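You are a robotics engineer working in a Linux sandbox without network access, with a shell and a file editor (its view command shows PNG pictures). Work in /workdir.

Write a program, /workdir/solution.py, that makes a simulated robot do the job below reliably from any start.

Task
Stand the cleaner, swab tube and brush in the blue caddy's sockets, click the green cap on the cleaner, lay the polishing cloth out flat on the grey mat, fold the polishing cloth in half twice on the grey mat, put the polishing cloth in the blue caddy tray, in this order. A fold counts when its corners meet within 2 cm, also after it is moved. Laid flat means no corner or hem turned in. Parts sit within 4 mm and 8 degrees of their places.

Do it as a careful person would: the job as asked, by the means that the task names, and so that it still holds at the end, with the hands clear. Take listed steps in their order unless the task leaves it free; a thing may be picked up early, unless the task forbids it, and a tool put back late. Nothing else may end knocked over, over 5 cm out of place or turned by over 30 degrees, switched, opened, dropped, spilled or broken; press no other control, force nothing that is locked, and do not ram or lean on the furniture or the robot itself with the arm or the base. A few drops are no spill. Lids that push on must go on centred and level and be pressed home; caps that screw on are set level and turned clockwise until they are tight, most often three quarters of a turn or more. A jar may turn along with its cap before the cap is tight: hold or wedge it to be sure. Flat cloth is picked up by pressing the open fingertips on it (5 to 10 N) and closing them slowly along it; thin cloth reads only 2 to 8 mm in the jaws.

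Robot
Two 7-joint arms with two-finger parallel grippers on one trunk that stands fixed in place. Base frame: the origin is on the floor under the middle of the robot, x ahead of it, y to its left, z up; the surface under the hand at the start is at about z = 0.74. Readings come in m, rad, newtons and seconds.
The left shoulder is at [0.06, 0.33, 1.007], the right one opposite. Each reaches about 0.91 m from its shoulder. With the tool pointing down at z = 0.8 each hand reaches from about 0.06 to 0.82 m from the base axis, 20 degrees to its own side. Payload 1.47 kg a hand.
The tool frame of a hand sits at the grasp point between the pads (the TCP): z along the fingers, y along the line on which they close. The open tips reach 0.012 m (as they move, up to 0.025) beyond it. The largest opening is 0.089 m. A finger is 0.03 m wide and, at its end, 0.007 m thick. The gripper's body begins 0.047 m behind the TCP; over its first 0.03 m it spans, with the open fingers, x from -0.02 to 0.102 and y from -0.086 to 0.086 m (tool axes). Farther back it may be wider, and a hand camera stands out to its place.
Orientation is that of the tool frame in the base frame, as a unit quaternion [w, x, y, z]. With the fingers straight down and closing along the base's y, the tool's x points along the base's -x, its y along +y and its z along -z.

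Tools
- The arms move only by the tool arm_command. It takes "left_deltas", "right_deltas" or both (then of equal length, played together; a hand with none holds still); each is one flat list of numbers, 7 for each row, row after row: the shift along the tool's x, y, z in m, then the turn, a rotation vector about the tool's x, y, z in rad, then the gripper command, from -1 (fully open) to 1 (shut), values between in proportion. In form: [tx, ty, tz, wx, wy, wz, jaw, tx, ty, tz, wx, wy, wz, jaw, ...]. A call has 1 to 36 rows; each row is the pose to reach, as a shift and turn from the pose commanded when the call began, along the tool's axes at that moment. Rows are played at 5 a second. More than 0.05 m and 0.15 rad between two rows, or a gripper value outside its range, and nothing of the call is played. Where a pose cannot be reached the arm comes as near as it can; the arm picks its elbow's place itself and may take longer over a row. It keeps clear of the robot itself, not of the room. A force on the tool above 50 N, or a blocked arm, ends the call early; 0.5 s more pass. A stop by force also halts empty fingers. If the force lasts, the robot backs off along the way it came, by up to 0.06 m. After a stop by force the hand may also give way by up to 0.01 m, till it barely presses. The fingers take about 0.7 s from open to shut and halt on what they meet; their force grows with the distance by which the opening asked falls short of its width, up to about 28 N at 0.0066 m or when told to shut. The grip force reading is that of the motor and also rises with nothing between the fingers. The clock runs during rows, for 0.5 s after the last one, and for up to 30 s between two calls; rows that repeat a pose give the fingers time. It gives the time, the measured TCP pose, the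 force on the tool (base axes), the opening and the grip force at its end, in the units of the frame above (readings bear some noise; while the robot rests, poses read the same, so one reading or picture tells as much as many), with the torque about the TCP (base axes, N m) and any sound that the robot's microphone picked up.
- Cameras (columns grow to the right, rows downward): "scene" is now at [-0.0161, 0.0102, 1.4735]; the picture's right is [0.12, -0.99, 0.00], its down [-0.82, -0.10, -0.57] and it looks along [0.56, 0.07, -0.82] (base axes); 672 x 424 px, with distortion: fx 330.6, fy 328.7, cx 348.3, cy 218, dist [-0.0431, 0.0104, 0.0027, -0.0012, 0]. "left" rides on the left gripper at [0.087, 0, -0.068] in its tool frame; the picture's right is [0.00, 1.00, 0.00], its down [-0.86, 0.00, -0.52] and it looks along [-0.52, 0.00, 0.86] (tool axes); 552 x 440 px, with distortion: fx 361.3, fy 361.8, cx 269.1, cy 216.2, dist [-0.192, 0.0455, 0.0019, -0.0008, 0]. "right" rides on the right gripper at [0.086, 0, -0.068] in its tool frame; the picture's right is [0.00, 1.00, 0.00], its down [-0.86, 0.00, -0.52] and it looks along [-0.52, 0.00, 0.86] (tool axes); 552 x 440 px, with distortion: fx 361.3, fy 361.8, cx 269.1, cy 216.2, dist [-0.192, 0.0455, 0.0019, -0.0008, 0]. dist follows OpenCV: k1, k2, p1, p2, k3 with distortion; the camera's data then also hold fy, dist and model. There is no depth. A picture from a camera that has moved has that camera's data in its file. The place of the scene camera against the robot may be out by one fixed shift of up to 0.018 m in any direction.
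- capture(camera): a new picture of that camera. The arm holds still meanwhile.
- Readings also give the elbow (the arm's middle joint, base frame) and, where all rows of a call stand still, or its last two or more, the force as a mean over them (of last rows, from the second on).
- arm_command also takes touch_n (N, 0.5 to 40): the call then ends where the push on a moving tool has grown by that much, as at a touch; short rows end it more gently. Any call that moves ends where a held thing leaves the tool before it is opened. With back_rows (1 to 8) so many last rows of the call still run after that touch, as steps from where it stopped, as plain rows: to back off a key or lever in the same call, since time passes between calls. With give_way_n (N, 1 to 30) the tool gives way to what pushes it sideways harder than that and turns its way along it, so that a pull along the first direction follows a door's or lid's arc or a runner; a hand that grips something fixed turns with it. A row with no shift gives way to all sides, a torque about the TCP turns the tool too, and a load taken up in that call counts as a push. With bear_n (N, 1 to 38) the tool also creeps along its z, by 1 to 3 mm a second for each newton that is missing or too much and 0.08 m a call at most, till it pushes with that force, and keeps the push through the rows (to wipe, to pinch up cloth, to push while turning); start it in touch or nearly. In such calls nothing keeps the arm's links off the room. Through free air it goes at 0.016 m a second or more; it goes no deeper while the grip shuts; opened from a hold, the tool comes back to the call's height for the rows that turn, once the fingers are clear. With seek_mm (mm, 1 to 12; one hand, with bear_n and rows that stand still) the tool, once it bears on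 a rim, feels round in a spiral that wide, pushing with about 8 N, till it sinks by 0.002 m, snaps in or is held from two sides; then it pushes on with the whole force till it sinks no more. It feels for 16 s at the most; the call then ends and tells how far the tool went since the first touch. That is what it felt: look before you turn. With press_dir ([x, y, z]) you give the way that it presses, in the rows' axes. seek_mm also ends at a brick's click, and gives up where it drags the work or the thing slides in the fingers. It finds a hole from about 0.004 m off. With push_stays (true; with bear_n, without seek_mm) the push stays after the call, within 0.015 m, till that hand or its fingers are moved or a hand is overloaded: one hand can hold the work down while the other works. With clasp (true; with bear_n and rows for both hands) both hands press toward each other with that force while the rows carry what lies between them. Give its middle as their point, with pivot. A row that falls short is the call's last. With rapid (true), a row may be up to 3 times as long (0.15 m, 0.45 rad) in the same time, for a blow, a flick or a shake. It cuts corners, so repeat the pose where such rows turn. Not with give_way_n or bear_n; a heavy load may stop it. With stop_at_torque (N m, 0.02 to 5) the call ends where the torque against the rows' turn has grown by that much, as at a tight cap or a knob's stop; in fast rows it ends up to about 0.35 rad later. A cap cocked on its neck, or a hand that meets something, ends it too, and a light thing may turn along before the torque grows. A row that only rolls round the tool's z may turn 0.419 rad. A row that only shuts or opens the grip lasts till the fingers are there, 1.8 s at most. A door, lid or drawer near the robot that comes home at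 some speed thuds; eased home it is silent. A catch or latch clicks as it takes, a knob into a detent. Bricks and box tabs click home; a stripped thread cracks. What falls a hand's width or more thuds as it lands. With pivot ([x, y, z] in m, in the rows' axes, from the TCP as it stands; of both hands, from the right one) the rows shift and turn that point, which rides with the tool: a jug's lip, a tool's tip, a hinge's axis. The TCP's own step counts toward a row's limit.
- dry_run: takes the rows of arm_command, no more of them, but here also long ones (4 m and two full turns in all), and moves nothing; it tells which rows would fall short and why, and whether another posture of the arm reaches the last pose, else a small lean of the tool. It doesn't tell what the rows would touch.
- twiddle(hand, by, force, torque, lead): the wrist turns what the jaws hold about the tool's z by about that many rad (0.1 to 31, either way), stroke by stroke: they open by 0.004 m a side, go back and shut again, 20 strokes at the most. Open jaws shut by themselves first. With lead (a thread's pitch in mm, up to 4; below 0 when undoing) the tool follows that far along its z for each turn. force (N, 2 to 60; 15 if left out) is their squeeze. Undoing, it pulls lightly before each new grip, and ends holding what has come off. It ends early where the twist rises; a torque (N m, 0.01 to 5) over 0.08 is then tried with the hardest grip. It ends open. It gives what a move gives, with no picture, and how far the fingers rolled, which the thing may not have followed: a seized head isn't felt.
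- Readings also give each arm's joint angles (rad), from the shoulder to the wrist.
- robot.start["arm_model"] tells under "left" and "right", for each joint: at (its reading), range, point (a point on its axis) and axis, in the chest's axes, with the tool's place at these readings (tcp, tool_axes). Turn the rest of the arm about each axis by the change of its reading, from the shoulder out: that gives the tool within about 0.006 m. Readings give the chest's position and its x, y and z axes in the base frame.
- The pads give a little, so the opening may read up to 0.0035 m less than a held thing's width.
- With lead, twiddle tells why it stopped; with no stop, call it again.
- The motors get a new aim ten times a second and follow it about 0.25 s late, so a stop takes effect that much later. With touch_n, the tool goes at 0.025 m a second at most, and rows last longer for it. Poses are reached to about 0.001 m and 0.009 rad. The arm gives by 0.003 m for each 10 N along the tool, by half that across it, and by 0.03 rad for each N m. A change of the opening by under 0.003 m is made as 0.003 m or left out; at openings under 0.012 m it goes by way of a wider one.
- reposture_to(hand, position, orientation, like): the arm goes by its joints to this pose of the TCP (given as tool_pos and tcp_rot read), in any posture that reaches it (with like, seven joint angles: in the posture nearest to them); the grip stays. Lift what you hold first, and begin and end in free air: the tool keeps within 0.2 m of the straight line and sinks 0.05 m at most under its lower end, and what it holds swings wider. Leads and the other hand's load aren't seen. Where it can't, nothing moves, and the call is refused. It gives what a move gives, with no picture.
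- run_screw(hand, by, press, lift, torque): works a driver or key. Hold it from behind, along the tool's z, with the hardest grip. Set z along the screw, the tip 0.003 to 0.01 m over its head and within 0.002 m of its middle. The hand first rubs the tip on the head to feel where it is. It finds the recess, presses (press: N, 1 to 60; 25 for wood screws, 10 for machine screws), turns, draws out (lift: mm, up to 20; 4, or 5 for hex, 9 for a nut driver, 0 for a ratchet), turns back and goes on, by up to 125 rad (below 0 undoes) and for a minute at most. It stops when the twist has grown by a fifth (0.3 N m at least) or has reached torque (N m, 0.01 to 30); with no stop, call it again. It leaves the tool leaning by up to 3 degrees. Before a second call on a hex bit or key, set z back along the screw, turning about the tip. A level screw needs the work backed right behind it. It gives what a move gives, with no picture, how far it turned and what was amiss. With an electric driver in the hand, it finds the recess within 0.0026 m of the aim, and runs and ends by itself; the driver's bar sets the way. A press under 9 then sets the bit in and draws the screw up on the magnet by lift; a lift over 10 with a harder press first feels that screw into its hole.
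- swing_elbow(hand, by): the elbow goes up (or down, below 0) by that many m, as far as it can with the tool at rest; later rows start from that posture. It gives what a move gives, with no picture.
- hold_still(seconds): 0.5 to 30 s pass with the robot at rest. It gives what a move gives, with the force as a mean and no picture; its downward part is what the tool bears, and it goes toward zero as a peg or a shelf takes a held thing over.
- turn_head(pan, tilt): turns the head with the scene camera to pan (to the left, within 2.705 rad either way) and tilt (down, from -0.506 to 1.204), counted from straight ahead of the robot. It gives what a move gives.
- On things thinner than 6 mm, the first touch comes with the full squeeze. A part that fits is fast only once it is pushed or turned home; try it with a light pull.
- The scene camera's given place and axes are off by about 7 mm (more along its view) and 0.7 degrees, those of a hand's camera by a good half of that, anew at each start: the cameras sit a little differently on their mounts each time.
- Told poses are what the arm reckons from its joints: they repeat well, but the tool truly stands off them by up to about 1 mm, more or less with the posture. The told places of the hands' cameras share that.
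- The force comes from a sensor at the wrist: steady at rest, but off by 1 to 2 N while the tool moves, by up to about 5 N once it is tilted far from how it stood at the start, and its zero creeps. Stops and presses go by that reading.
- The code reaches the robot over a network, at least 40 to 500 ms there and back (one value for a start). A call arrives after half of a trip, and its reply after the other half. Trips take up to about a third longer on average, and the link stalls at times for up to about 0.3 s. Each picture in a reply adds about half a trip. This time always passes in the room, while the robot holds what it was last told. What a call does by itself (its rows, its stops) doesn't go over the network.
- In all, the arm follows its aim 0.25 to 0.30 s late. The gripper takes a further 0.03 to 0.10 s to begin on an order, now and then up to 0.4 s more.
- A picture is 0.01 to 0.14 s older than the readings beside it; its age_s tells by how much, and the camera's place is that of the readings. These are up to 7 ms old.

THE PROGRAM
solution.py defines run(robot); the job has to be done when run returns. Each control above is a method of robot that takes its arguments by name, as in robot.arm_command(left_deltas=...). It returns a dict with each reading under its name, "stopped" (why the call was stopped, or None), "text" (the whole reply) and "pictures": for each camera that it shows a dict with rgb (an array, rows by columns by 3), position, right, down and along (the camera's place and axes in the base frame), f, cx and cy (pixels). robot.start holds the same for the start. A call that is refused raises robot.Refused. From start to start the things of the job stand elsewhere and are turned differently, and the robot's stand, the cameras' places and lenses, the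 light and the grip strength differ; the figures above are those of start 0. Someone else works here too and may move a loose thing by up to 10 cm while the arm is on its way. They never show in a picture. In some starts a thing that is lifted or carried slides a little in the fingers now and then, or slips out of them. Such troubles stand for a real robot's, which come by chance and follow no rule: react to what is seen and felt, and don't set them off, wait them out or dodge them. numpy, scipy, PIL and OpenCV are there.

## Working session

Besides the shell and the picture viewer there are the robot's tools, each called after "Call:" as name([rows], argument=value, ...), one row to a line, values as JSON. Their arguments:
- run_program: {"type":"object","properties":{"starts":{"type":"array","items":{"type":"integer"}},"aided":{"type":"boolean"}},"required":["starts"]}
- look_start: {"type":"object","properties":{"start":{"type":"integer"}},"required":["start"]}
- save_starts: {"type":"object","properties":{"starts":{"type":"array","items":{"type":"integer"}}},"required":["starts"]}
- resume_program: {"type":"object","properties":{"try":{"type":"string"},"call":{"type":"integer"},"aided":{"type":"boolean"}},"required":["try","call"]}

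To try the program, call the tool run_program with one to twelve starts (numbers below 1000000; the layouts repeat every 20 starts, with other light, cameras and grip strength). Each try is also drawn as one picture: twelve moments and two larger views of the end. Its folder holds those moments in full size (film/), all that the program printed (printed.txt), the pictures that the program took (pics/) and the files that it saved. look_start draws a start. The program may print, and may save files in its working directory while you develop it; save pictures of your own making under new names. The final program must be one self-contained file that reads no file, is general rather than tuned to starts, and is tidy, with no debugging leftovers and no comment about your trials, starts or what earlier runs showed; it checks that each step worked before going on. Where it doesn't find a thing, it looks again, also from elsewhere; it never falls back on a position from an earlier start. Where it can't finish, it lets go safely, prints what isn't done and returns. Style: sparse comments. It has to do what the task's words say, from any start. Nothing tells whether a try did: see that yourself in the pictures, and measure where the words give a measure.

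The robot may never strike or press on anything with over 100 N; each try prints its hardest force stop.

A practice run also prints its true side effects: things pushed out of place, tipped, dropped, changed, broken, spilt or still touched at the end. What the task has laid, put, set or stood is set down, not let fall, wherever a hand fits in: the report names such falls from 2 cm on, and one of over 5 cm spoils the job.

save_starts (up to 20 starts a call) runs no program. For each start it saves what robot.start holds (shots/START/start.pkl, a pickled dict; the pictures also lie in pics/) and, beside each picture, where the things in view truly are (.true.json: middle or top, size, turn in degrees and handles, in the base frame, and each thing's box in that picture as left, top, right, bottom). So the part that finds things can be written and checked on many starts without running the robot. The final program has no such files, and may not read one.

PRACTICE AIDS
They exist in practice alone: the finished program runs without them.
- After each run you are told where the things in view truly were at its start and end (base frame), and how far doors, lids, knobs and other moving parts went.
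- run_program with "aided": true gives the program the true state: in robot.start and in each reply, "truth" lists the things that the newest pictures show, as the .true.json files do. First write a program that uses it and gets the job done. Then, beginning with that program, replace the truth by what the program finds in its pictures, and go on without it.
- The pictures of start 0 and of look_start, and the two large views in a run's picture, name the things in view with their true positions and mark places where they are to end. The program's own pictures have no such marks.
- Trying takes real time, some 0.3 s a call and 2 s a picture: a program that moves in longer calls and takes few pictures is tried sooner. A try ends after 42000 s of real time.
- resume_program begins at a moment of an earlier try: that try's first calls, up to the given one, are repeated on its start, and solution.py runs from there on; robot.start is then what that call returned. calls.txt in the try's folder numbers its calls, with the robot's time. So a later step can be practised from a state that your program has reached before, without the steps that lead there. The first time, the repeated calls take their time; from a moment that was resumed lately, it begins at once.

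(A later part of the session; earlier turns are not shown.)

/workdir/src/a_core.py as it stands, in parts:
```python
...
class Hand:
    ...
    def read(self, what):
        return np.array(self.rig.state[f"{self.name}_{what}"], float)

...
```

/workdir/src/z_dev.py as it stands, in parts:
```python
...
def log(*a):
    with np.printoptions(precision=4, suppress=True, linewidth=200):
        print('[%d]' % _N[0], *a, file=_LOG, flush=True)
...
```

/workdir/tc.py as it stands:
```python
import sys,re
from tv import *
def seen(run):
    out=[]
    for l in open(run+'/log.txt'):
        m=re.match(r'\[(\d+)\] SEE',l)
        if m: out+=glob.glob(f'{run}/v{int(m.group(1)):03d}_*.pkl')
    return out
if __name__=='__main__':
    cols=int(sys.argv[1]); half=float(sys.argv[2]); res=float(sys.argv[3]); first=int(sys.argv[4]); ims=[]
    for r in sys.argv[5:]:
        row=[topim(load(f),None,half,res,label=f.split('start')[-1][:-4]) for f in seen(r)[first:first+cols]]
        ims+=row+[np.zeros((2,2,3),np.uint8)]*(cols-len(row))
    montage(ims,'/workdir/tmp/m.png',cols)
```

Call:
run_program(starts=[0,1,2,3,4,5,6,7,8,9,18,12], aided=true)

```text
start 0: the program ran to its end; ended at 428 s after 167 calls; force stops 0; side effects: none; picture: runs/007_start0/film.png
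truly, at the start (base frame, m): screen cleaner middle [0.37, -0.151, 0.791], turned -142.0 degrees; swab tube middle [0.369, -0.209, 0.779], turned -95.0 degrees; dust brush middle [0.379, -0.258, 0.79], turned -109.0 degrees; cleaner cap middle [0.378, -0.349, 0.754], turned -97.0 degrees; polishing cloth middle [0.536, 0.263, 0.756], its own corners [[0.495, 0.224, 0.741], [0.555, 0.179, 0.755], [0.592, 0.328, 0.743], [0.468, 0.287, 0.741]], 27% lying open; grey mat top [0.52, 0.04, 0.74], turned -90.0 degrees; blue caddy tray top [0.525, -0.265, 0.744], turned -90.0 degrees; cleaning caddy middle [0.553, -0.265, 0.756], turned -90.0 degrees; bench supply middle [0.546, -0.53, 0.81], turned -90.0 degrees
truly, at the end (base frame, m): screen cleaner middle [0.648, -0.195, 0.795], turned 131.0 degrees; swab tube middle [0.65, -0.264, 0.783], turned -102.0 degrees; dust brush middle [0.652, -0.328, 0.794], turned -109.0 degrees; cleaner cap middle [0.649, -0.195, 0.838], turned -108.0 degrees; polishing cloth middle [0.602, 0.16, 0.745], its own corners [[0.659, -0.044, 0.746], [0.56, 0.198, 0.744], [0.559, 0.245, 0.746], [0.448, 0.125, 0.744]], 53% lying open; grey mat top [0.52, 0.04, 0.74], turned -90.0 degrees; blue caddy tray top [0.523, -0.264, 0.744], turned -89.0 degrees; cleaning caddy middle [0.551, -0.264, 0.756], turned -89.0 degrees; bench supply middle [0.546, -0.53, 0.81], turned -90.0 degrees; red test lead middle [0.38, -0.566, 0.743]; black test lead middle [0.275, -0.566, 0.743]

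start 1: the program ran to its end; ended at 439 s after 176 calls; force stops 0; side effects: none; picture: runs/007_start1/film.png
truly, at the start (base frame, m): screen cleaner middle [0.389, -0.086, 0.791], turned -120.0 degrees; swab tube middle [0.371, -0.373, 0.779], turned -76.0 degrees; dust brush middle [0.379, -0.426, 0.79], turned -94.0 degrees; cleaner cap middle [0.375, -0.236, 0.754], turned -48.0 degrees; polishing cloth middle [0.466, 0.209, 0.756], its own corners [[0.438, 0.166, 0.741], [0.502, 0.13, 0.755], [0.538, 0.319, 0.741], [0.4, 0.211, 0.743]], 27% lying open; grey mat top [0.52, -0.01, 0.74], turned -90.0 degrees; blue caddy tray top [0.525, -0.315, 0.744], turned -90.0 degrees; cleaning caddy middle [0.553, -0.315, 0.756], turned -90.0 degrees; dead battery middle [0.416, 0.388, 0.742], turned -90.0 degrees; smartphone cover middle [0.435, 0.47, 0.744], turned -90.0 degrees
truly, at the end (base frame, m): screen cleaner middle [0.653, -0.249, 0.795], turned -121.0 degrees; swab tube middle [0.653, -0.317, 0.783], turned -83.0 degrees; dust brush middle [0.653, -0.38, 0.794], turned -92.0 degrees; cleaner cap middle [0.653, -0.249, 0.837], turned -44.0 degrees; polishing cloth middle [0.603, 0.064, 0.749], its own corners [[0.619, -0.106, 0.741], [0.557, 0.052, 0.743], [0.66, 0.252, 0.759], [0.478, 0.072, 0.754]], 41% lying open; grey mat top [0.52, -0.01, 0.74], turned -90.0 degrees; blue caddy tray top [0.525, -0.315, 0.744], turned -90.0 degrees; cleaning caddy middle [0.553, -0.315, 0.756], turned -90.0 degrees; bench supply middle [0.546, -0.58, 0.81], turned -90.0 degrees; red test lead middle [0.38, -0.616, 0.743]; black test lead middle [0.275, -0.616, 0.743]

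start 2: the program ran to its end; ended at 457 s after 184 calls; force stops 0; side effects: none; picture: runs/007_start2/film.png
truly, at the start (base frame, m): screen cleaner middle [0.334, -0.077, 0.791], turned -174.0 degrees; swab tube middle [0.319, 0.025, 0.779], turned 59.0 degrees; dust brush middle [0.353, -0.272, 0.79], turned -119.0 degrees; cleaner cap middle [0.386, -0.149, 0.754], turned 160.0 degrees; polishing cloth middle [0.481, 0.357, 0.756], its own corners [[0.452, 0.328, 0.741], [0.505, 0.28, 0.752], [0.574, 0.447, 0.741], [0.433, 0.388, 0.741]], 25% lying open; grey mat top [0.52, 0.14, 0.74], turned -90.0 degrees; blue caddy tray top [0.525, -0.165, 0.744], turned -90.0 degrees; cleaning caddy middle [0.553, -0.165, 0.756], turned -90.0 degrees; bench supply middle [0.546, -0.43, 0.81], turned -90.0 degrees; dead battery middle [0.416, 0.538, 0.742], turned -90.0 degrees; red test lead middle [0.38, -0.466, 0.743]
truly, at the end (base frame, m): screen cleaner middle [0.652, -0.098, 0.795], turned -166.0 degrees; swab tube middle [0.653, -0.167, 0.783], turned 24.0 degrees; dust brush middle [0.653, -0.229, 0.794], turned -117.0 degrees; cleaner cap middle [0.652, -0.098, 0.838], turned 146.0 degrees; polishing cloth middle [0.495, 0.295, 0.748], its own corners [[0.47, 0.156, 0.758], [0.456, 0.207, 0.742], [0.646, 0.309, 0.748], [0.549, 0.391, 0.742]], 43% lying open; grey mat top [0.52, 0.14, 0.74], turned -90.0 degrees; blue caddy tray top [0.525, -0.164, 0.744], turned -90.0 degrees; cleaning caddy middle [0.553, -0.164, 0.756], turned -90.0 degrees; bench supply middle [0.546, -0.43, 0.81], turned -90.0 degrees; red test lead middle [0.38, -0.466, 0.743]; black test lead middle [0.275, -0.466, 0.743]; dead battery middle [0.416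, 0.538, 0.742], turned -90.0 degrees

start 3: the program ran to its end; ended at 466 s after 190 calls; force stops 0; side effects: none; picture: runs/007_start3/film.png
truly, at the start (base frame, m): screen cleaner middle [0.314, -0.329, 0.791], turned 24.0 degrees; swab tube middle [0.331, -0.442, 0.779], turned 94.0 degrees; dust brush middle [0.327, -0.396, 0.79], turned -88.0 degrees; polishing cloth middle [0.501, 0.234, 0.756], its own corners [[0.453, 0.215, 0.741], [0.491, 0.149, 0.754], [0.616, 0.293, 0.741], [0.463, 0.289, 0.741]], 26% lying open; grey mat top [0.47, -0.01, 0.74], turned -90.0 degrees; blue caddy tray top [0.475, -0.315, 0.744], turned -90.0 degrees; cleaning caddy middle [0.503, -0.315, 0.756], turned -90.0 degrees; bench supply middle [0.496, -0.58, 0.81], turned -90.0 degrees; red test lead middle [0.33, -0.616, 0.743]
truly, at the end (base frame, m): screen cleaner middle [0.603, -0.248, 0.795], turned 82.0 degrees; swab tube middle [0.603, -0.317, 0.783], turned 56.0 degrees; dust brush middle [0.603, -0.38, 0.794], turned 147.0 degrees; cleaner cap middle [0.603, -0.247, 0.838], turned 114.0 degrees; polishing cloth middle [0.465, -0.022, 0.746], its own corners [[0.567, -0.176, 0.742], [0.594, 0.098, 0.741], [0.328, 0.125, 0.747], [0.325, -0.15, 0.746]], 84% lying open; grey mat top [0.47, -0.01, 0.74], turned -90.0 degrees; blue caddy tray top [0.475, -0.314, 0.744], turned -90.0 degrees; cleaning caddy middle [0.503, -0.314, 0.756], turned -90.0 degrees; bench supply middle [0.496, -0.58, 0.81], turned -90.0 degrees; dead battery middle [0.366, 0.388, 0.742], turned -90.0 degrees; red test lead middle [0.33, -0.616, 0.743]; smartphone cover middle [0.385, 0.47, 0.744], turned -90.0 degrees; black test lead middle [0.225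, -0.616, 0.743]; coil plate middle [0.505, 0.47, 0.743], turned -90.0 degrees

start 4: the program ran to its end; ended at 399 s after 179 calls; force stops 0; side effects: none; picture: runs/007_start4/film.png
truly, at the start (base frame, m): screen cleaner middle [0.359, -0.248, 0.791], turned 18.0 degrees; swab tube middle [0.356, -0.167, 0.779], turned -74.0 degrees; dust brush middle [0.331, -0.349, 0.79], turned -80.0 degrees; cleaner cap middle [0.369, -0.304, 0.754], turned 9.0 degrees; polishing cloth middle [0.563, 0.293, 0.757], its own corners [[0.515, 0.271, 0.741], [0.558, 0.207, 0.742], [0.631, 0.341, 0.741], [0.507, 0.336, 0.741]], 25% lying open; grey mat top [0.52, 0.04, 0.74], turned -90.0 degrees; blue caddy tray top [0.525, -0.265, 0.744], turned -90.0 degrees; cleaning caddy middle [0.553, -0.265, 0.756], turned -90.0 degrees; bench supply middle [0.546, -0.53, 0.81], turned -90.0 degrees; dead battery middle [0.416, 0.438, 0.742], turned -90.0 degrees; red test lead middle [0.38, -0.566, 0.743]; black test lead middle [0.275, -0.566, 0.743]; smartphone cover middle [0.435, 0.52, 0.744], turned -90.0 degrees
truly, at the end (base frame, m): screen cleaner middle [0.652, -0.197, 0.795], turned 91.0 degrees; swab tube middle [0.653, -0.266, 0.783], turned -84.0 degrees; dust brush middle [0.653, -0.329, 0.794], turned -57.0 degrees; cleaner cap middle [0.652, -0.197, 0.837], turned 4.0 degrees; polishing cloth middle [0.585, 0.13, 0.745], its own corners [[0.541, -0.061, 0.741], [0.46, 0.201, 0.741], [0.692, 0.306, 0.767], [0.505, 0.102, 0.75]], 59% lying open; grey mat top [0.52, 0.04, 0.74], turned -90.0 degrees; blue caddy tray top [0.525, -0.264, 0.744], turned -90.0 degrees; cleaning caddy middle [0.553, -0.264, 0.756], turned -90.0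 degrees; bench supply middle [0.546, -0.53, 0.81], turned -90.0 degrees; red test lead middle [0.38, -0.566, 0.743]; black test lead middle [0.275, -0.566, 0.743]

start 5: the program ran to its end; ended at 402 s after 168 calls; force stops 0; side effects: none; picture: runs/007_start5/film.png
truly, at the start (base frame, m): screen cleaner middle [0.325, -0.28, 0.791], turned -158.0 degrees; swab tube middle [0.302, -0.218, 0.779], turned -124.0 degrees; dust brush middle [0.33, -0.348, 0.79], turned -97.0 degrees; cleaner cap middle [0.314, -0.416, 0.754], turned 96.0 degrees; polishing cloth middle [0.446, 0.241, 0.756], its own corners [[0.394, 0.224, 0.741], [0.415, 0.157, 0.748], [0.576, 0.285, 0.741], [0.393, 0.288, 0.741]], 29% lying open; grey mat top [0.47, -0.01, 0.74], turned -90.0 degrees; blue caddy tray top [0.475, -0.315, 0.744], turned -90.0 degrees; cleaning caddy middle [0.503, -0.315, 0.756], turned -90.0 degrees; bench supply middle [0.496, -0.58, 0.81], turned -90.0 degrees; red test lead middle [0.33, -0.616, 0.743]
truly, at the end (base frame, m): screen cleaner middle [0.598, -0.243, 0.795], turned -83.0 degrees; swab tube middle [0.598, -0.312, 0.783], turned -130.0 degrees; dust brush middle [0.598, -0.375, 0.794], turned -98.0 degrees; cleaner cap middle [0.598, -0.243, 0.838], turned 116.0 degrees; polishing cloth middle [0.552, 0.07, 0.744], its own corners [[0.526, -0.128, 0.741], [0.43, 0.118, 0.753], [0.637, 0.256, 0.761], [0.491, 0.048, 0.765]], 58% lying open; grey mat top [0.47, -0.01, 0.74], turned -90.0 degrees; blue caddy tray top [0.47, -0.308, 0.744], turned -90.0 degrees; cleaning caddy middle [0.498, -0.308, 0.756], turned -90.0 degrees; bench supply middle [0.496, -0.58, 0.81], turned -90.0 degrees; red test lead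 middle [0.33, -0.616, 0.743]; black test lead middle [0.225, -0.616, 0.743]

start 6: the program ran to its end; ended at 452 s after 187 calls; force stops 1, the hardest at 56 N; side effects: none; picture: runs/007_start6/film.png
truly, at the start (base frame, m): screen cleaner middle [0.353, -0.292, 0.791], turned -147.0 degrees; swab tube middle [0.329, -0.114, 0.779], turned 2.0 degrees; dust brush middle [0.339, -0.352, 0.79], turned -95.0 degrees; cleaner cap middle [0.351, -0.198, 0.754], turned 52.0 degrees; polishing cloth middle [0.564, 0.255, 0.757], its own corners [[0.529, 0.235, 0.741], [0.561, 0.177, 0.751], [0.685, 0.326, 0.741], [0.515, 0.292, 0.747]], 24% lying open; grey mat top [0.52, 0.04, 0.74], turned -90.0 degrees; blue caddy tray top [0.525, -0.265, 0.744], turned -90.0 degrees; cleaning caddy middle [0.553, -0.265, 0.756], turned -90.0 degrees; bench supply middle [0.546, -0.53, 0.81], turned -90.0 degrees; dead battery middle [0.416, 0.438, 0.742], turned -90.0 degrees
truly, at the end (base frame, m): screen cleaner middle [0.65, -0.19, 0.795], turned 141.0 degrees; swab tube middle [0.653, -0.259, 0.783], turned -17.0 degrees; dust brush middle [0.656, -0.322, 0.794], turned -97.0 degrees; cleaner cap middle [0.65, -0.19, 0.838], turned 35.0 degrees; polishing cloth middle [0.511, 0.031, 0.745], its own corners [[0.383, 0.183, 0.742], [0.647, 0.144, 0.741], [0.583, -0.069, 0.741], [0.379, -0.076, 0.741]], 74% lying open; grey mat top [0.52, 0.04, 0.74], turned -90.0 degrees; blue caddy tray top [0.526, -0.262, 0.744], turned -88.0 degrees; cleaning caddy middle [0.554, -0.261, 0.756], turned -88.0 degrees

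start 7: the program ran to its end; ended at 438 s after 185 calls; force stops 0; side effects: none; picture: runs/007_start7/film.png
truly, at the start (base frame, m): screen cleaner middle [0.435, -0.113, 0.791], turned -132.0 degrees; swab tube middle [0.382, -0.188, 0.779], turned -85.0 degrees; dust brush middle [0.441, -0.308, 0.79], turned -93.0 degrees; cleaner cap middle [0.435, -0.177, 0.754], turned -52.0 degrees; polishing cloth middle [0.584, 0.313, 0.757], its own corners [[0.542, 0.283, 0.741], [0.589, 0.221, 0.754], [0.686, 0.385, 0.741], [0.533, 0.351, 0.749]], 26% lying open; grey mat top [0.57, 0.09, 0.74], turned -90.0 degrees; blue caddy tray top [0.575, -0.215, 0.744], turned -90.0 degrees; cleaning caddy middle [0.603, -0.215, 0.756], turned -90.0 degrees; dead battery middle [0.466, 0.488, 0.742], turned -90.0 degrees; bench supply middle [0.596, -0.48, 0.81], turned -90.0 degrees; smartphone cover middle [0.485, 0.57, 0.744], turned -90.0 degrees
truly, at the end (base frame, m): screen cleaner middle [0.701, -0.149, 0.795], turned 143.0 degrees; swab tube middle [0.701, -0.218, 0.783], turned 171.0 degrees; dust brush middle [0.701, -0.28, 0.794], turned -95.0 degrees; cleaner cap middle [0.701, -0.149, 0.837], turned -46.0 degrees; polishing cloth middle [0.604, 0.22, 0.743], its own corners [[0.675, 0.054, 0.748], [0.459, 0.103, 0.741], [0.492, 0.384, 0.75], [0.603, 0.323, 0.745]], 75% lying open; grey mat top [0.57, 0.09, 0.74], turned -90.0 degrees; blue caddy tray top [0.573, -0.214, 0.744], turned -90.0 degrees; cleaning caddy middle [0.601, -0.214, 0.756], turned -90.0 degrees; bench supply middle [0.596, -0.48, 0.81], turned -90.0 degrees; black test lead middle [0.325, -0.516, 0.743]; red test lead middle [0.43, -0.516, 0.743]

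start 8: the program ran to its end; ended at 444 s after 169 calls; force stops 0; side effects: none; picture: runs/007_start8/film.png
truly, at the start (base frame, m): screen cleaner middle [0.36, -0.214, 0.791], turned -105.0 degrees; swab tube middle [0.37, -0.386, 0.779], turned -115.0 degrees; dust brush middle [0.391, -0.314, 0.79], turned -104.0 degrees; cleaner cap middle [0.335, -0.276, 0.754], turned -22.0 degrees; polishing cloth middle [0.533, 0.274, 0.757], its own corners [[0.48, 0.249, 0.741], [0.52, 0.183, 0.76], [0.663, 0.321, 0.741], [0.492, 0.326, 0.759]], 28% lying open; grey mat top [0.52, 0.04, 0.74], turned -90.0 degrees; blue caddy tray top [0.525, -0.265, 0.744], turned -90.0 degrees; cleaning caddy middle [0.553, -0.265, 0.756], turned -90.0 degrees; dead battery middle [0.416, 0.438, 0.742], turned -90.0 degrees; bench supply middle [0.546, -0.53, 0.81], turned -90.0 degrees
truly, at the end (base frame, m): screen cleaner middle [0.639, -0.193, 0.795], turned -159.0 degrees; dust brush middle [0.567, -0.338, 0.765], turned -102.0 degrees; cleaner cap middle [0.68, -0.197, 0.757], turned -143.0 degrees; polishing cloth middle [0.611, 0.235, 0.75], its own corners [[0.625, 0.206, 0.749], [0.637, 0.248, 0.76], [0.636, 0.082, 0.741], [0.489, 0.298, 0.741]], 37% lying open; grey mat top [0.52, 0.04, 0.74], turned -90.0 degrees; blue caddy tray top [0.512, -0.261, 0.744], turned -89.0 degrees; cleaning caddy middle [0.54, -0.261, 0.756], turned -89.0 degrees; bench supply middle [0.546, -0.53, 0.81], turned -90.0 degrees; red test lead middle [0.38, -0.566, 0.743]; black test lead middle [0.275, -0.566, 0.743]; dead battery middle [0.416, 0.438, 0.742], turned -90.0 degrees

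start 9: the program ran to its end; ended at 423 s after 168 calls; force stops 0; side effects: none; picture: runs/007_start9/film.png
truly, at the start (base frame, m): screen cleaner middle [0.386, -0.17, 0.791], turned -119.0 degrees; swab tube middle [0.34, -0.36, 0.779], turned 8.0 degrees; dust brush middle [0.347, -0.302, 0.79], turned -75.0 degrees; cleaner cap middle [0.37, -0.23, 0.754], turned 20.0 degrees; polishing cloth middle [0.462, 0.274, 0.757], its own corners [[0.43, 0.241, 0.741], [0.48, 0.194, 0.757], [0.569, 0.355, 0.741], [0.412, 0.306, 0.744]], 26% lying open; grey mat top [0.52, 0.04, 0.74], turned -90.0 degrees; blue caddy tray top [0.525, -0.265, 0.744], turned -90.0 degrees; cleaning caddy middle [0.553, -0.265, 0.756], turned -90.0 degrees; bench supply middle [0.546, -0.53, 0.81], turned -90.0 degrees; dead battery middle [0.416, 0.438, 0.742], turned -90.0 degrees; red test lead middle [0.38, -0.566, 0.743]
truly, at the end (base frame, m): screen cleaner middle [0.653, -0.197, 0.795], turned 171.0 degrees; swab tube middle [0.653, -0.266, 0.783], turned 10.0 degrees; dust brush middle [0.653, -0.329, 0.794], turned -74.0 degrees; cleaner cap middle [0.653, -0.197, 0.837], turned 22.0 degrees; polishing cloth middle [0.607, 0.133, 0.745], its own corners [[0.549, -0.054, 0.741], [0.593, 0.067, 0.754], [0.603, 0.279, 0.749], [0.457, 0.217, 0.746]], 63% lying open; grey mat top [0.52, 0.04, 0.74], turned -90.0 degrees; blue caddy tray top [0.525, -0.264, 0.744], turned -90.0 degrees; cleaning caddy middle [0.553, -0.264, 0.756], turned -90.0 degrees; bench supply middle [0.546, -0.53, 0.81], turned -90.0 degrees; red test lead middle [0.38, -0.566, 0.743]; black test lead middle [0.275, -0.566, 0.743]

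start 18: the program ran to its end; ended at 370 s after 167 calls; force stops 0; side effects: none; picture: runs/007_start18/film.png
truly, at the start (base frame, m): screen cleaner middle [0.438, -0.236, 0.791], turned 112.0 degrees; swab tube middle [0.461, -0.131, 0.779], turned 27.0 degrees; dust brush middle [0.444, -0.293, 0.79], turned -79.0 degrees; cleaner cap middle [0.457, -0.349, 0.754], turned -131.0 degrees; polishing cloth middle [0.703, 0.346, 0.756], its own corners [[0.658, 0.314, 0.741], [0.714, 0.262, 0.747], [0.808, 0.425, 0.741], [0.655, 0.374, 0.741]], 27% lying open; grey mat top [0.62, 0.09, 0.74], turned -90.0 degrees; blue caddy tray top [0.625, -0.215, 0.744], turned -90.0 degrees; cleaning caddy middle [0.653, -0.215, 0.756], turned -90.0 degrees; bench supply middle [0.646, -0.48, 0.81], turned -90.0 degrees; black test lead middle [0.375, -0.516, 0.743]
truly, at the end (base frame, m): screen cleaner middle [0.75, -0.146, 0.795], turned -168.0 degrees; swab tube middle [0.751, -0.216, 0.783], turned 13.0 degrees; dust brush middle [0.752, -0.278, 0.794], turned -81.0 degrees; cleaner cap middle [0.75, -0.146, 0.837], turned -132.0 degrees; polishing cloth middle [0.687, 0.205, 0.743], its own corners [[0.703, -0.003, 0.744], [0.52, 0.224, 0.741], [0.745, 0.406, 0.745], [0.615, 0.194, 0.743]], 63% lying open; grey mat top [0.62, 0.09, 0.74], turned -90.0 degrees; blue caddy tray top [0.623, -0.214, 0.744], turned -89.0 degrees; black test lead middle [0.375, -0.516, 0.743]; red test lead middle [0.48, -0.516, 0.743]; cleaning caddy middle [0.651, -0.214, 0.756], turned -89.0 degrees; bench supply middle [0.646, -0.48, 0.81], turned -90.0 degrees

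start 12: the program ran to its end; ended at 428 s after 175 calls; force stops 0; side effects: none; picture: runs/007_start12/film.png
truly, at the start (base frame, m): screen cleaner middle [0.412, -0.252, 0.791], turned -108.0 degrees; swab tube middle [0.41, -0.394, 0.779], turned -85.0 degrees; dust brush middle [0.439, -0.466, 0.79], turned -92.0 degrees; cleaner cap middle [0.419, -0.32, 0.754], turned -71.0 degrees; polishing cloth middle [0.569, 0.145, 0.756], its own corners [[0.523, 0.128, 0.741], [0.561, 0.062, 0.753], [0.688, 0.193, 0.741], [0.523, 0.198, 0.741]], 28% lying open; grey mat top [0.57, -0.06, 0.74], turned -90.0 degrees; blue caddy tray top [0.575, -0.365, 0.744], turned -90.0 degrees; cleaning caddy middle [0.603, -0.365, 0.756], turned -90.0 degrees; bench supply middle [0.596, -0.63, 0.81], turned -90.0 degrees; red test lead middle [0.43, -0.666, 0.743]; dead battery middle [0.466, 0.338, 0.742], turned -90.0 degrees; black test lead middle [0.325, -0.666, 0.743]; bench meter middle [0.6, -0.8, 0.79], turned -90.0 degrees; smartphone cover middle [0.485, 0.42, 0.744], turned -90.0 degrees
truly, at the end (base frame, m): screen cleaner middle [0.703, -0.297, 0.795], turned -42.0 degrees; swab tube middle [0.703, -0.366, 0.783], turned -84.0 degrees; dust brush middle [0.704, -0.429, 0.794], turned -93.0 degrees; cleaner cap middle [0.703, -0.297, 0.837], turned -73.0 degrees; polishing cloth middle [0.57, -0.061, 0.744], its own corners [[0.707, -0.214, 0.742], [0.439, -0.166, 0.741], [0.427, 0.076, 0.751], [0.697, 0.066, 0.741]], 90% lying open; grey mat top [0.57, -0.06, 0.74], turned -90.0 degrees; blue caddy tray top [0.575, -0.364, 0.744], turned -90.0 degrees; cleaning caddy middle [0.603, -0.364, 0.756], turned -90.0 degrees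; bench supply middle [0.596, -0.63, 0.81], turned -90.0 degrees; black test lead middle [0.325, -0.666, 0.743]; red test lead middle [0.43, -0.666, 0.743]
```

```bash
cd /workdir; for s in 0 1 2 3 4 5 6 7 8 9 12 18; do echo "== $s: $(grep -E 'SEE area|ACT|PINCH|SPAN|Error|Unfin' runs/007_start$s/log.txt | sed -E 's/^\[[0-9]+\] //; s/SEE area (0\.[0-9]{3}).*/|\1/; s/ACT //; s/PINCH //; s/SPAN (0\.[0-9]{3}).*/s\1/' | tr '\n' ' ')"; done; python tc.py 8 0.24 0.002 1 runs/007_start{0,1,2,3,4,5}
```

```text
== 0: |0.023 draw 0 [0.0032] [0.0019] s0.290 |0.039 hem [0.0, 0.0024] |0.038 draw 0 [0.0024] [0.0029] s0.317 |0.037 draw 0 [0.004] [0.0] |0.028 draw 1 [0.0024] [0.0024] s0.298 |0.045     raise Unfinished("the cloth is not laid flat") <run_path>.Unfinished: the cloth is not laid flat 
== 1: |0.023 draw 0 [0.0024] [0.0019] s0.242 |0.051 hem [0.0019, 0.0007] |0.055 hem [0.0024, 0.0019] s0.224 |0.075 hem [0.0, 0.0019] |0.077 hem [0.0024, 0.0019] s0.237 |0.076 run [0.0024, 0.0029] s0.182 |0.076 draw 0 [0.0024] [0.0031] s0.318 |0.034     raise Unfinished("the cloth is not laid flat") <run_path>.Unfinished: the cloth is not laid flat 
== 2: |0.021 draw 0 [0.0024] [0.0024] s0.276 |0.047 hem [0.0019, 0.0] |0.047 hem [0.0036, 0.0024] s0.221 |0.077 run [0.0024, 0.0019] s0.175 |0.066 draw 2 [0.0] |0.069 run [0.0024, 0.0019] s0.189 |0.076 draw 2 [0.0024] [0.0] |0.033 draw 3 [0.0019] [0.0] |0.036     raise Unfinished("the cloth is not laid flat") <run_path>.Unfinished: the cloth is not laid flat 
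== 3: |0.022 draw 0 [0.0024] [0.0031] s0.267 |0.043 hem [0.0, 0.0019] |0.043 hem [0.0024, 0.0024] s0.220 |0.079 hem [0.0024, 0.0] |0.079 hem [0.0024, 0.0024] s0.225 |0.074 run [0.0019, 0.0] |0.081 hem [0.0024, 0.0029] s0.224 |0.079 hem [0.0024, 0.0029] s0.225 |0.078 hem [0.0029, 0.0024] s0.222     raise Unfinished("the cloth is not laid flat") <run_path>.Unfinished: the cloth is not laid flat 
== 4: |0.021 draw 0 [0.0036] [0.0024] s0.247 |0.044 hem [0.0, 0.002] |0.043 hem [0.0024, 0.0024] s0.224 |0.069 run [0.0024, 0.0027] s0.211 |0.067 hem [0.0024, 0.002] s0.226 |0.073 hem [0.0024, 0.002] s0.220 |0.070 draw 0 [0.0027] [0.0015] s0.226 |0.051     raise Unfinished("the cloth is not laid flat") <run_path>.Unfinished: the cloth is not laid flat 
== 5: |0.024 draw 0 [0.0023] [0.0023] s0.304 |0.042 hem [0.0, 0.0023] |0.041 hem [0.0027, 0.0023] s0.248 |0.067 hem [0.0027, 0.0027] s0.261 |0.061 run [0.0019, 0.0023] s0.148 |0.067 draw 0 [0.003] [0.0023] s0.323 |0.050     raise Unfinished("the cloth is not laid flat") <run_path>.Unfinished: the cloth is not laid flat 
== 6: |0.019 draw 0 [0.0024] [0.0065] s0.238 |0.048 hem [0.0016, 0.0019] s0.249 |0.028 draw 1 [0.0016] [0.0012] s0.396 |0.048 hem [0.0016, 0.0019] s0.228 |0.067 hem [0.0029, 0.0008] |0.052 run [0.0, 0.0] |0.059 draw 2 [0.0] |0.061 run [0.0, 0.0] |0.062 draw 1 [0.0]     raise Unfinished("the cloth is not laid flat") <run_path>.Unfinished: the cloth is not laid flat 
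== 7: |0.022 draw 0 [0.0024] [0.0024] s0.292 |0.042 hem [0.0027, 0.0] |0.043 hem [0.0027, 0.0024] s0.225 |0.061 hem [0.0036, 0.0021] s0.222 |0.061 hem [0.0027, 0.0012] s0.248 |0.026 draw 0 [0.0027] |0.029 draw 1 [0.0021] [0.0024] s0.273 |0.065     raise Unfinished("the cloth is not laid flat") <run_path>.Unfinished: the cloth is not laid flat 
== 8: |0.024 draw 0 [0.0027] [0.0021] s0.259 |0.038 run [0.0027, 0.0] |0.038 draw 1 [0.0023] [0.0] |0.026 draw 1 [0.0] |0.025 draw 1 [0.0027] [0.0] |0.026 draw 1 [0.0027] [0.0017] s0.186 |0.032     raise Unfinished("the cloth is not laid flat") <run_path>.Unfinished: the cloth is not laid flat 
== 9: |0.023 draw 0 [0.0023] [0.0027] s0.247 |0.043 run [0.0021, 0.0023] s0.190 |0.061 hem [0.0027, 0.0023] s0.219 |0.084 hem [0.0023, 0.0013] s0.259 |0.035 run [0.0, 0.0027] |0.034 draw 0 [0.0032] [0.0021] s0.276 |0.055     raise Unfinished("the cloth is not laid flat") <run_path>.Unfinished: the cloth is not laid flat 
== 12: |0.023 draw 0 [0.0023] [0.0021] s0.219 |0.036 draw 2 [0.0021] [0.0023] s0.310 |0.054 hem [0.0021, 0.0] |0.053 run [0.0023, 0.0023] s0.221 |0.076 hem [0.0021, 0.0021] s0.211 |0.082 hem [0.0, 0.0021] |0.078 hem [0.0023, 0.0028] s0.233 |0.078     raise Unfinished("the cloth is not laid flat") <run_path>.Unfinished: the cloth is not laid flat 
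== 18: |0.024 draw 0 [0.002] [0.0024] s0.259 |0.051 hem [0.0012, 0.0] |0.052 hem [0.0072, 0.0] |0.054 hem [0.0, 0.0] |0.052 hem [0.0032, 0.0] |0.054 hem [0.0, 0.0] |0.054 hem [0.0, 0.0] |0.054 hem [0.0, 0.0] |0.054 hem [0.0, 0.0]     raise Unfinished("the cloth is not laid flat") <run_path>.Unfinished: the cloth is not laid flat 
```

View /workdir/tmp/m.png

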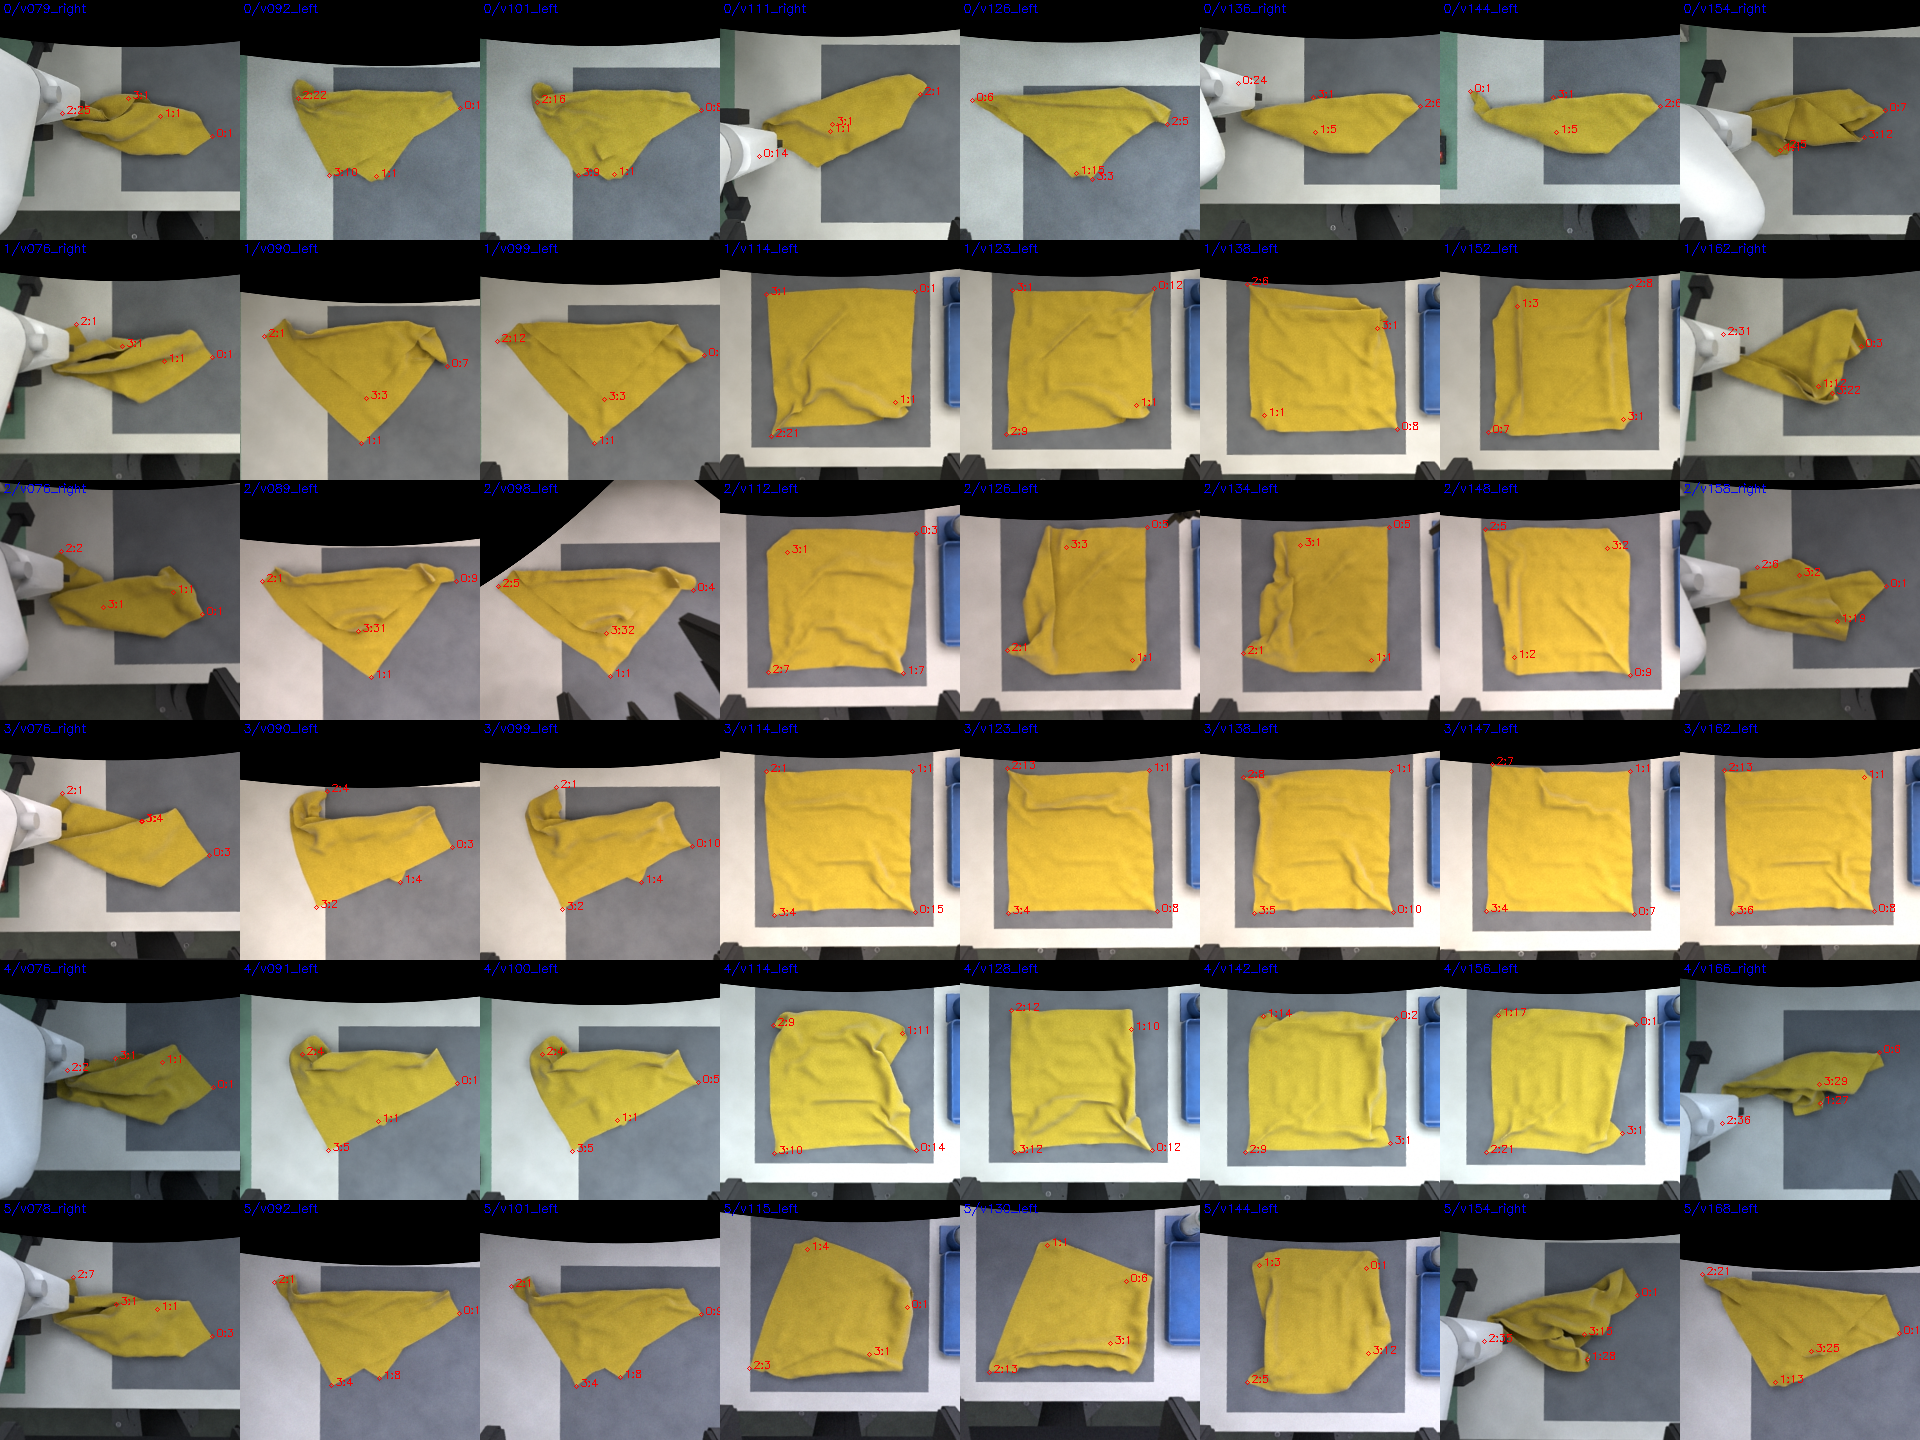

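```bash
cd /workdir; python - <<'E'
import re,glob
for s in (0,1,2,3,4,5,6,7,9,12,18):
    L=open(f'runs/007_start{s}/log.txt').read().split('\n'); L=[l for l in L if '  . ' in l or 'PINCH' in l]
    for i,l in enumerate(L):
        if 'PINCH' in l and l.count(',')==1:
            def f(x):
                p=re.search(r'\[ ?([-\d. ]+)\] w ([\d.]+) F \[(.*?)\]',x); v=[float(t) for t in p.group(1).split()]; return v,float(p.group(2)),float(p.group(3).split()[2])
            o=[]
            for h in (0,1):
                t=f(L[i-6+h]); c=f(L[i-4+h]); u=f(L[i-2+h])
                o.append('%s tz%.3f F%.1f | z%.3f w%.4f F%4.1f | %.4f%s'%('LR'[h],t[0][2],t[2],c[0][2],c[1],c[2],u[1],' X' if u[1]<0.0009 else '  '))
            if 'X' in ''.join(o) and s!=18 or s==3: print('%2d'%s,l.split()[0],*o)
E
sed -n '/ACT hem/,$p' runs/007_start18/log.txt | head -14 | cut -c1-200; python tc.py 8 0.24 0.002 1 runs/007_start{6,7,9,12}
```

```text
 0 [97] L tz0.768 F1.4 | z0.767 w0.0000 F 4.7 | 0.0000 X R tz0.767 F1.7 | z0.767 w0.0024 F 3.3 | 0.0024  
 1 [95] L tz0.767 F0.6 | z0.767 w0.0019 F 3.5 | 0.0019   R tz0.767 F1.0 | z0.767 w0.0012 F 4.3 | 0.0007 X
 1 [119] L tz0.766 F1.0 | z0.766 w0.0000 F 3.9 | 0.0000 X R tz0.767 F0.7 | z0.767 w0.0019 F 4.2 | 0.0019  
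 2 [94] L tz0.767 F1.1 | z0.767 w0.0019 F 3.4 | 0.0019   R tz0.767 F0.8 | z0.766 w0.0000 F 3.4 | 0.0000 X
 3 [95] L tz0.766 F0.4 | z0.766 w0.0000 F 4.1 | 0.0000 X R tz0.767 F0.9 | z0.766 w0.0019 F 3.7 | 0.0019  
 3 [104] L tz0.766 F1.2 | z0.766 w0.0024 F 3.9 | 0.0024   R tz0.766 F0.9 | z0.766 w0.0024 F 3.9 | 0.0024  
 3 [119] L tz0.766 F0.8 | z0.766 w0.0024 F 3.6 | 0.0024   R tz0.767 F0.7 | z0.766 w0.0000 F 3.1 | 0.0000 X
 3 [128] L tz0.766 F1.3 | z0.766 w0.0024 F 4.2 | 0.0024   R tz0.766 F1.2 | z0.766 w0.0024 F 5.2 | 0.0024  
 3 [143] L tz0.766 F0.8 | z0.766 w0.0019 F 3.3 | 0.0019   R tz0.767 F0.7 | z0.766 w0.0000 F 3.7 | 0.0000 X
 3 [152] L tz0.766 F0.8 | z0.766 w0.0024 F 4.5 | 0.0024   R tz0.766 F0.9 | z0.766 w0.0029 F 7.2 | 0.0029  
 3 [167] L tz0.766 F0.9 | z0.766 w0.0024 F 3.8 | 0.0024   R tz0.766 F1.1 | z0.766 w0.0029 F 8.4 | 0.0029  
 3 [182] L tz0.766 F0.7 | z0.766 w0.0029 F 2.9 | 0.0029   R tz0.767 F0.2 | z0.766 w0.0024 F 3.8 | 0.0024  
 4 [96] L tz0.766 F0.8 | z0.766 w0.0000 F 3.2 | 0.0000 X R tz0.766 F0.6 | z0.766 w0.0020 F 3.3 | 0.0020  
 5 [97] L tz0.766 F0.9 | z0.766 w0.0000 F 4.5 | 0.0000 X R tz0.766 F1.3 | z0.766 w0.0023 F 3.5 | 0.0023  
 6 [151] L tz0.766 F1.5 | z0.766 w0.0029 F 4.6 | 0.0029   R tz0.767 F0.9 | z0.767 w0.0012 F 2.2 | 0.0008 X
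 6 [160] L tz0.964 F0.7 | z0.962 w0.0000 F 0.2 | 0.0000 X R tz0.926 F-0.1 | z0.924 w0.0000 F 0.1 | 0.0000 X
 6 [177] L tz1.001 F0.1 | z1.000 w0.0139 F 0.1 | 0.0000 X R tz0.932 F0.0 | z0.929 w0.0139 F-0.3 | 0.0000 X
 7 [98] L tz0.767 F1.1 | z0.768 w0.0027 F 3.4 | 0.0027   R tz0.767 F1.2 | z0.766 w0.0000 F 3.9 | 0.0000 X
 9 [140] L tz0.769 F2.0 | z0.768 w0.0000 F 3.1 | 0.0000 X R tz0.766 F0.9 | z0.767 w0.0063 F 5.0 | 0.0027  
12 [118] L tz0.766 F0.9 | z0.766 w0.0021 F 3.1 | 0.0021   R tz0.767 F1.5 | z0.766 w0.0000 F 4.5 | 0.0000 X
12 [156] L tz0.766 F0.5 | z0.766 w0.0000 F 4.6 | 0.0000 X R tz0.766 F0.9 | z0.766 w0.0021 F 4.8 | 0.0021  
[96] ACT hem
[97]   . l t237 r894 [0.556 0.216 0.775 3.106 0.002 0.004 0.036] w 0.036 F [-0.7  0.1  0. ]   
[97]   . r t237 r894 [ 0.712  0.026  0.776 -1.693  0.123  0.066  0.036] w 0.036 F [ 0.3 -0.2  0. ]   
[98]   . l t239 r901 [ 0.557  0.215  0.766  3.114 -0.    -0.004  0.036] w 0.036 F [-0.5  0.4  0.8] {'touch_n': 3} stopped in row 4 (left hand): the force on the tool changed by as much as was asked; t
[99]   . r t240 r909 [ 0.713  0.026  0.77  -1.693  0.12   0.066  0.036] w 0.036 F [-0.2 -0.4  1.1] {'touch_n': 3} stopped in row 5 (right hand): the force on the tool changed by as much as was asked; 
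[100]   . l t243 r927 [ 0.566  0.206  0.766  3.12   0.006 -0.004  0.   ] w 0.0012 F [-1.4  1.1  4.5]   
[100]   . r t243 r927 [ 0.705  0.035  0.768 -1.693  0.12   0.066  0.   ] w 0.0 F [-0.1 -0.1  0.7]   
[101]   . l t244 r937 [ 0.565  0.206  0.794  3.118  0.004 -0.004  0.   ] w 0.0012 F [-0.5  0.2  0.2]   
[101]   . r t244 r937 [ 0.705  0.035  0.798 -1.693  0.12   0.066  0.   ] w 0.0 F [ 0.2 -0.1 -0.1]   
[101] PINCH [0.0012, 0.0]
[102]   . l t247 r944 [ 0.565  0.206  0.891  3.118  0.006 -0.004  0.045] w 0.0452 F [-0.3  0.2  0.3]   
[102]   . r t247 r944 [ 0.705  0.035  0.89  -1.694  0.122  0.068  0.045] w 0.0448 F [0.5 0.1 0.2]   
[103]   . r t248 r947 [ 0.704  0.034  0.929 -1.696  0.121  0.069  0.089] w 0.0448 F [ 0.   0.  -0.5]   
[104]   . l t250 r952 [ 0.617  0.196  1.099  3.125  0.303 -0.004  0.089] w 0.0888 F [-0.6  0.2  0. ]   
```

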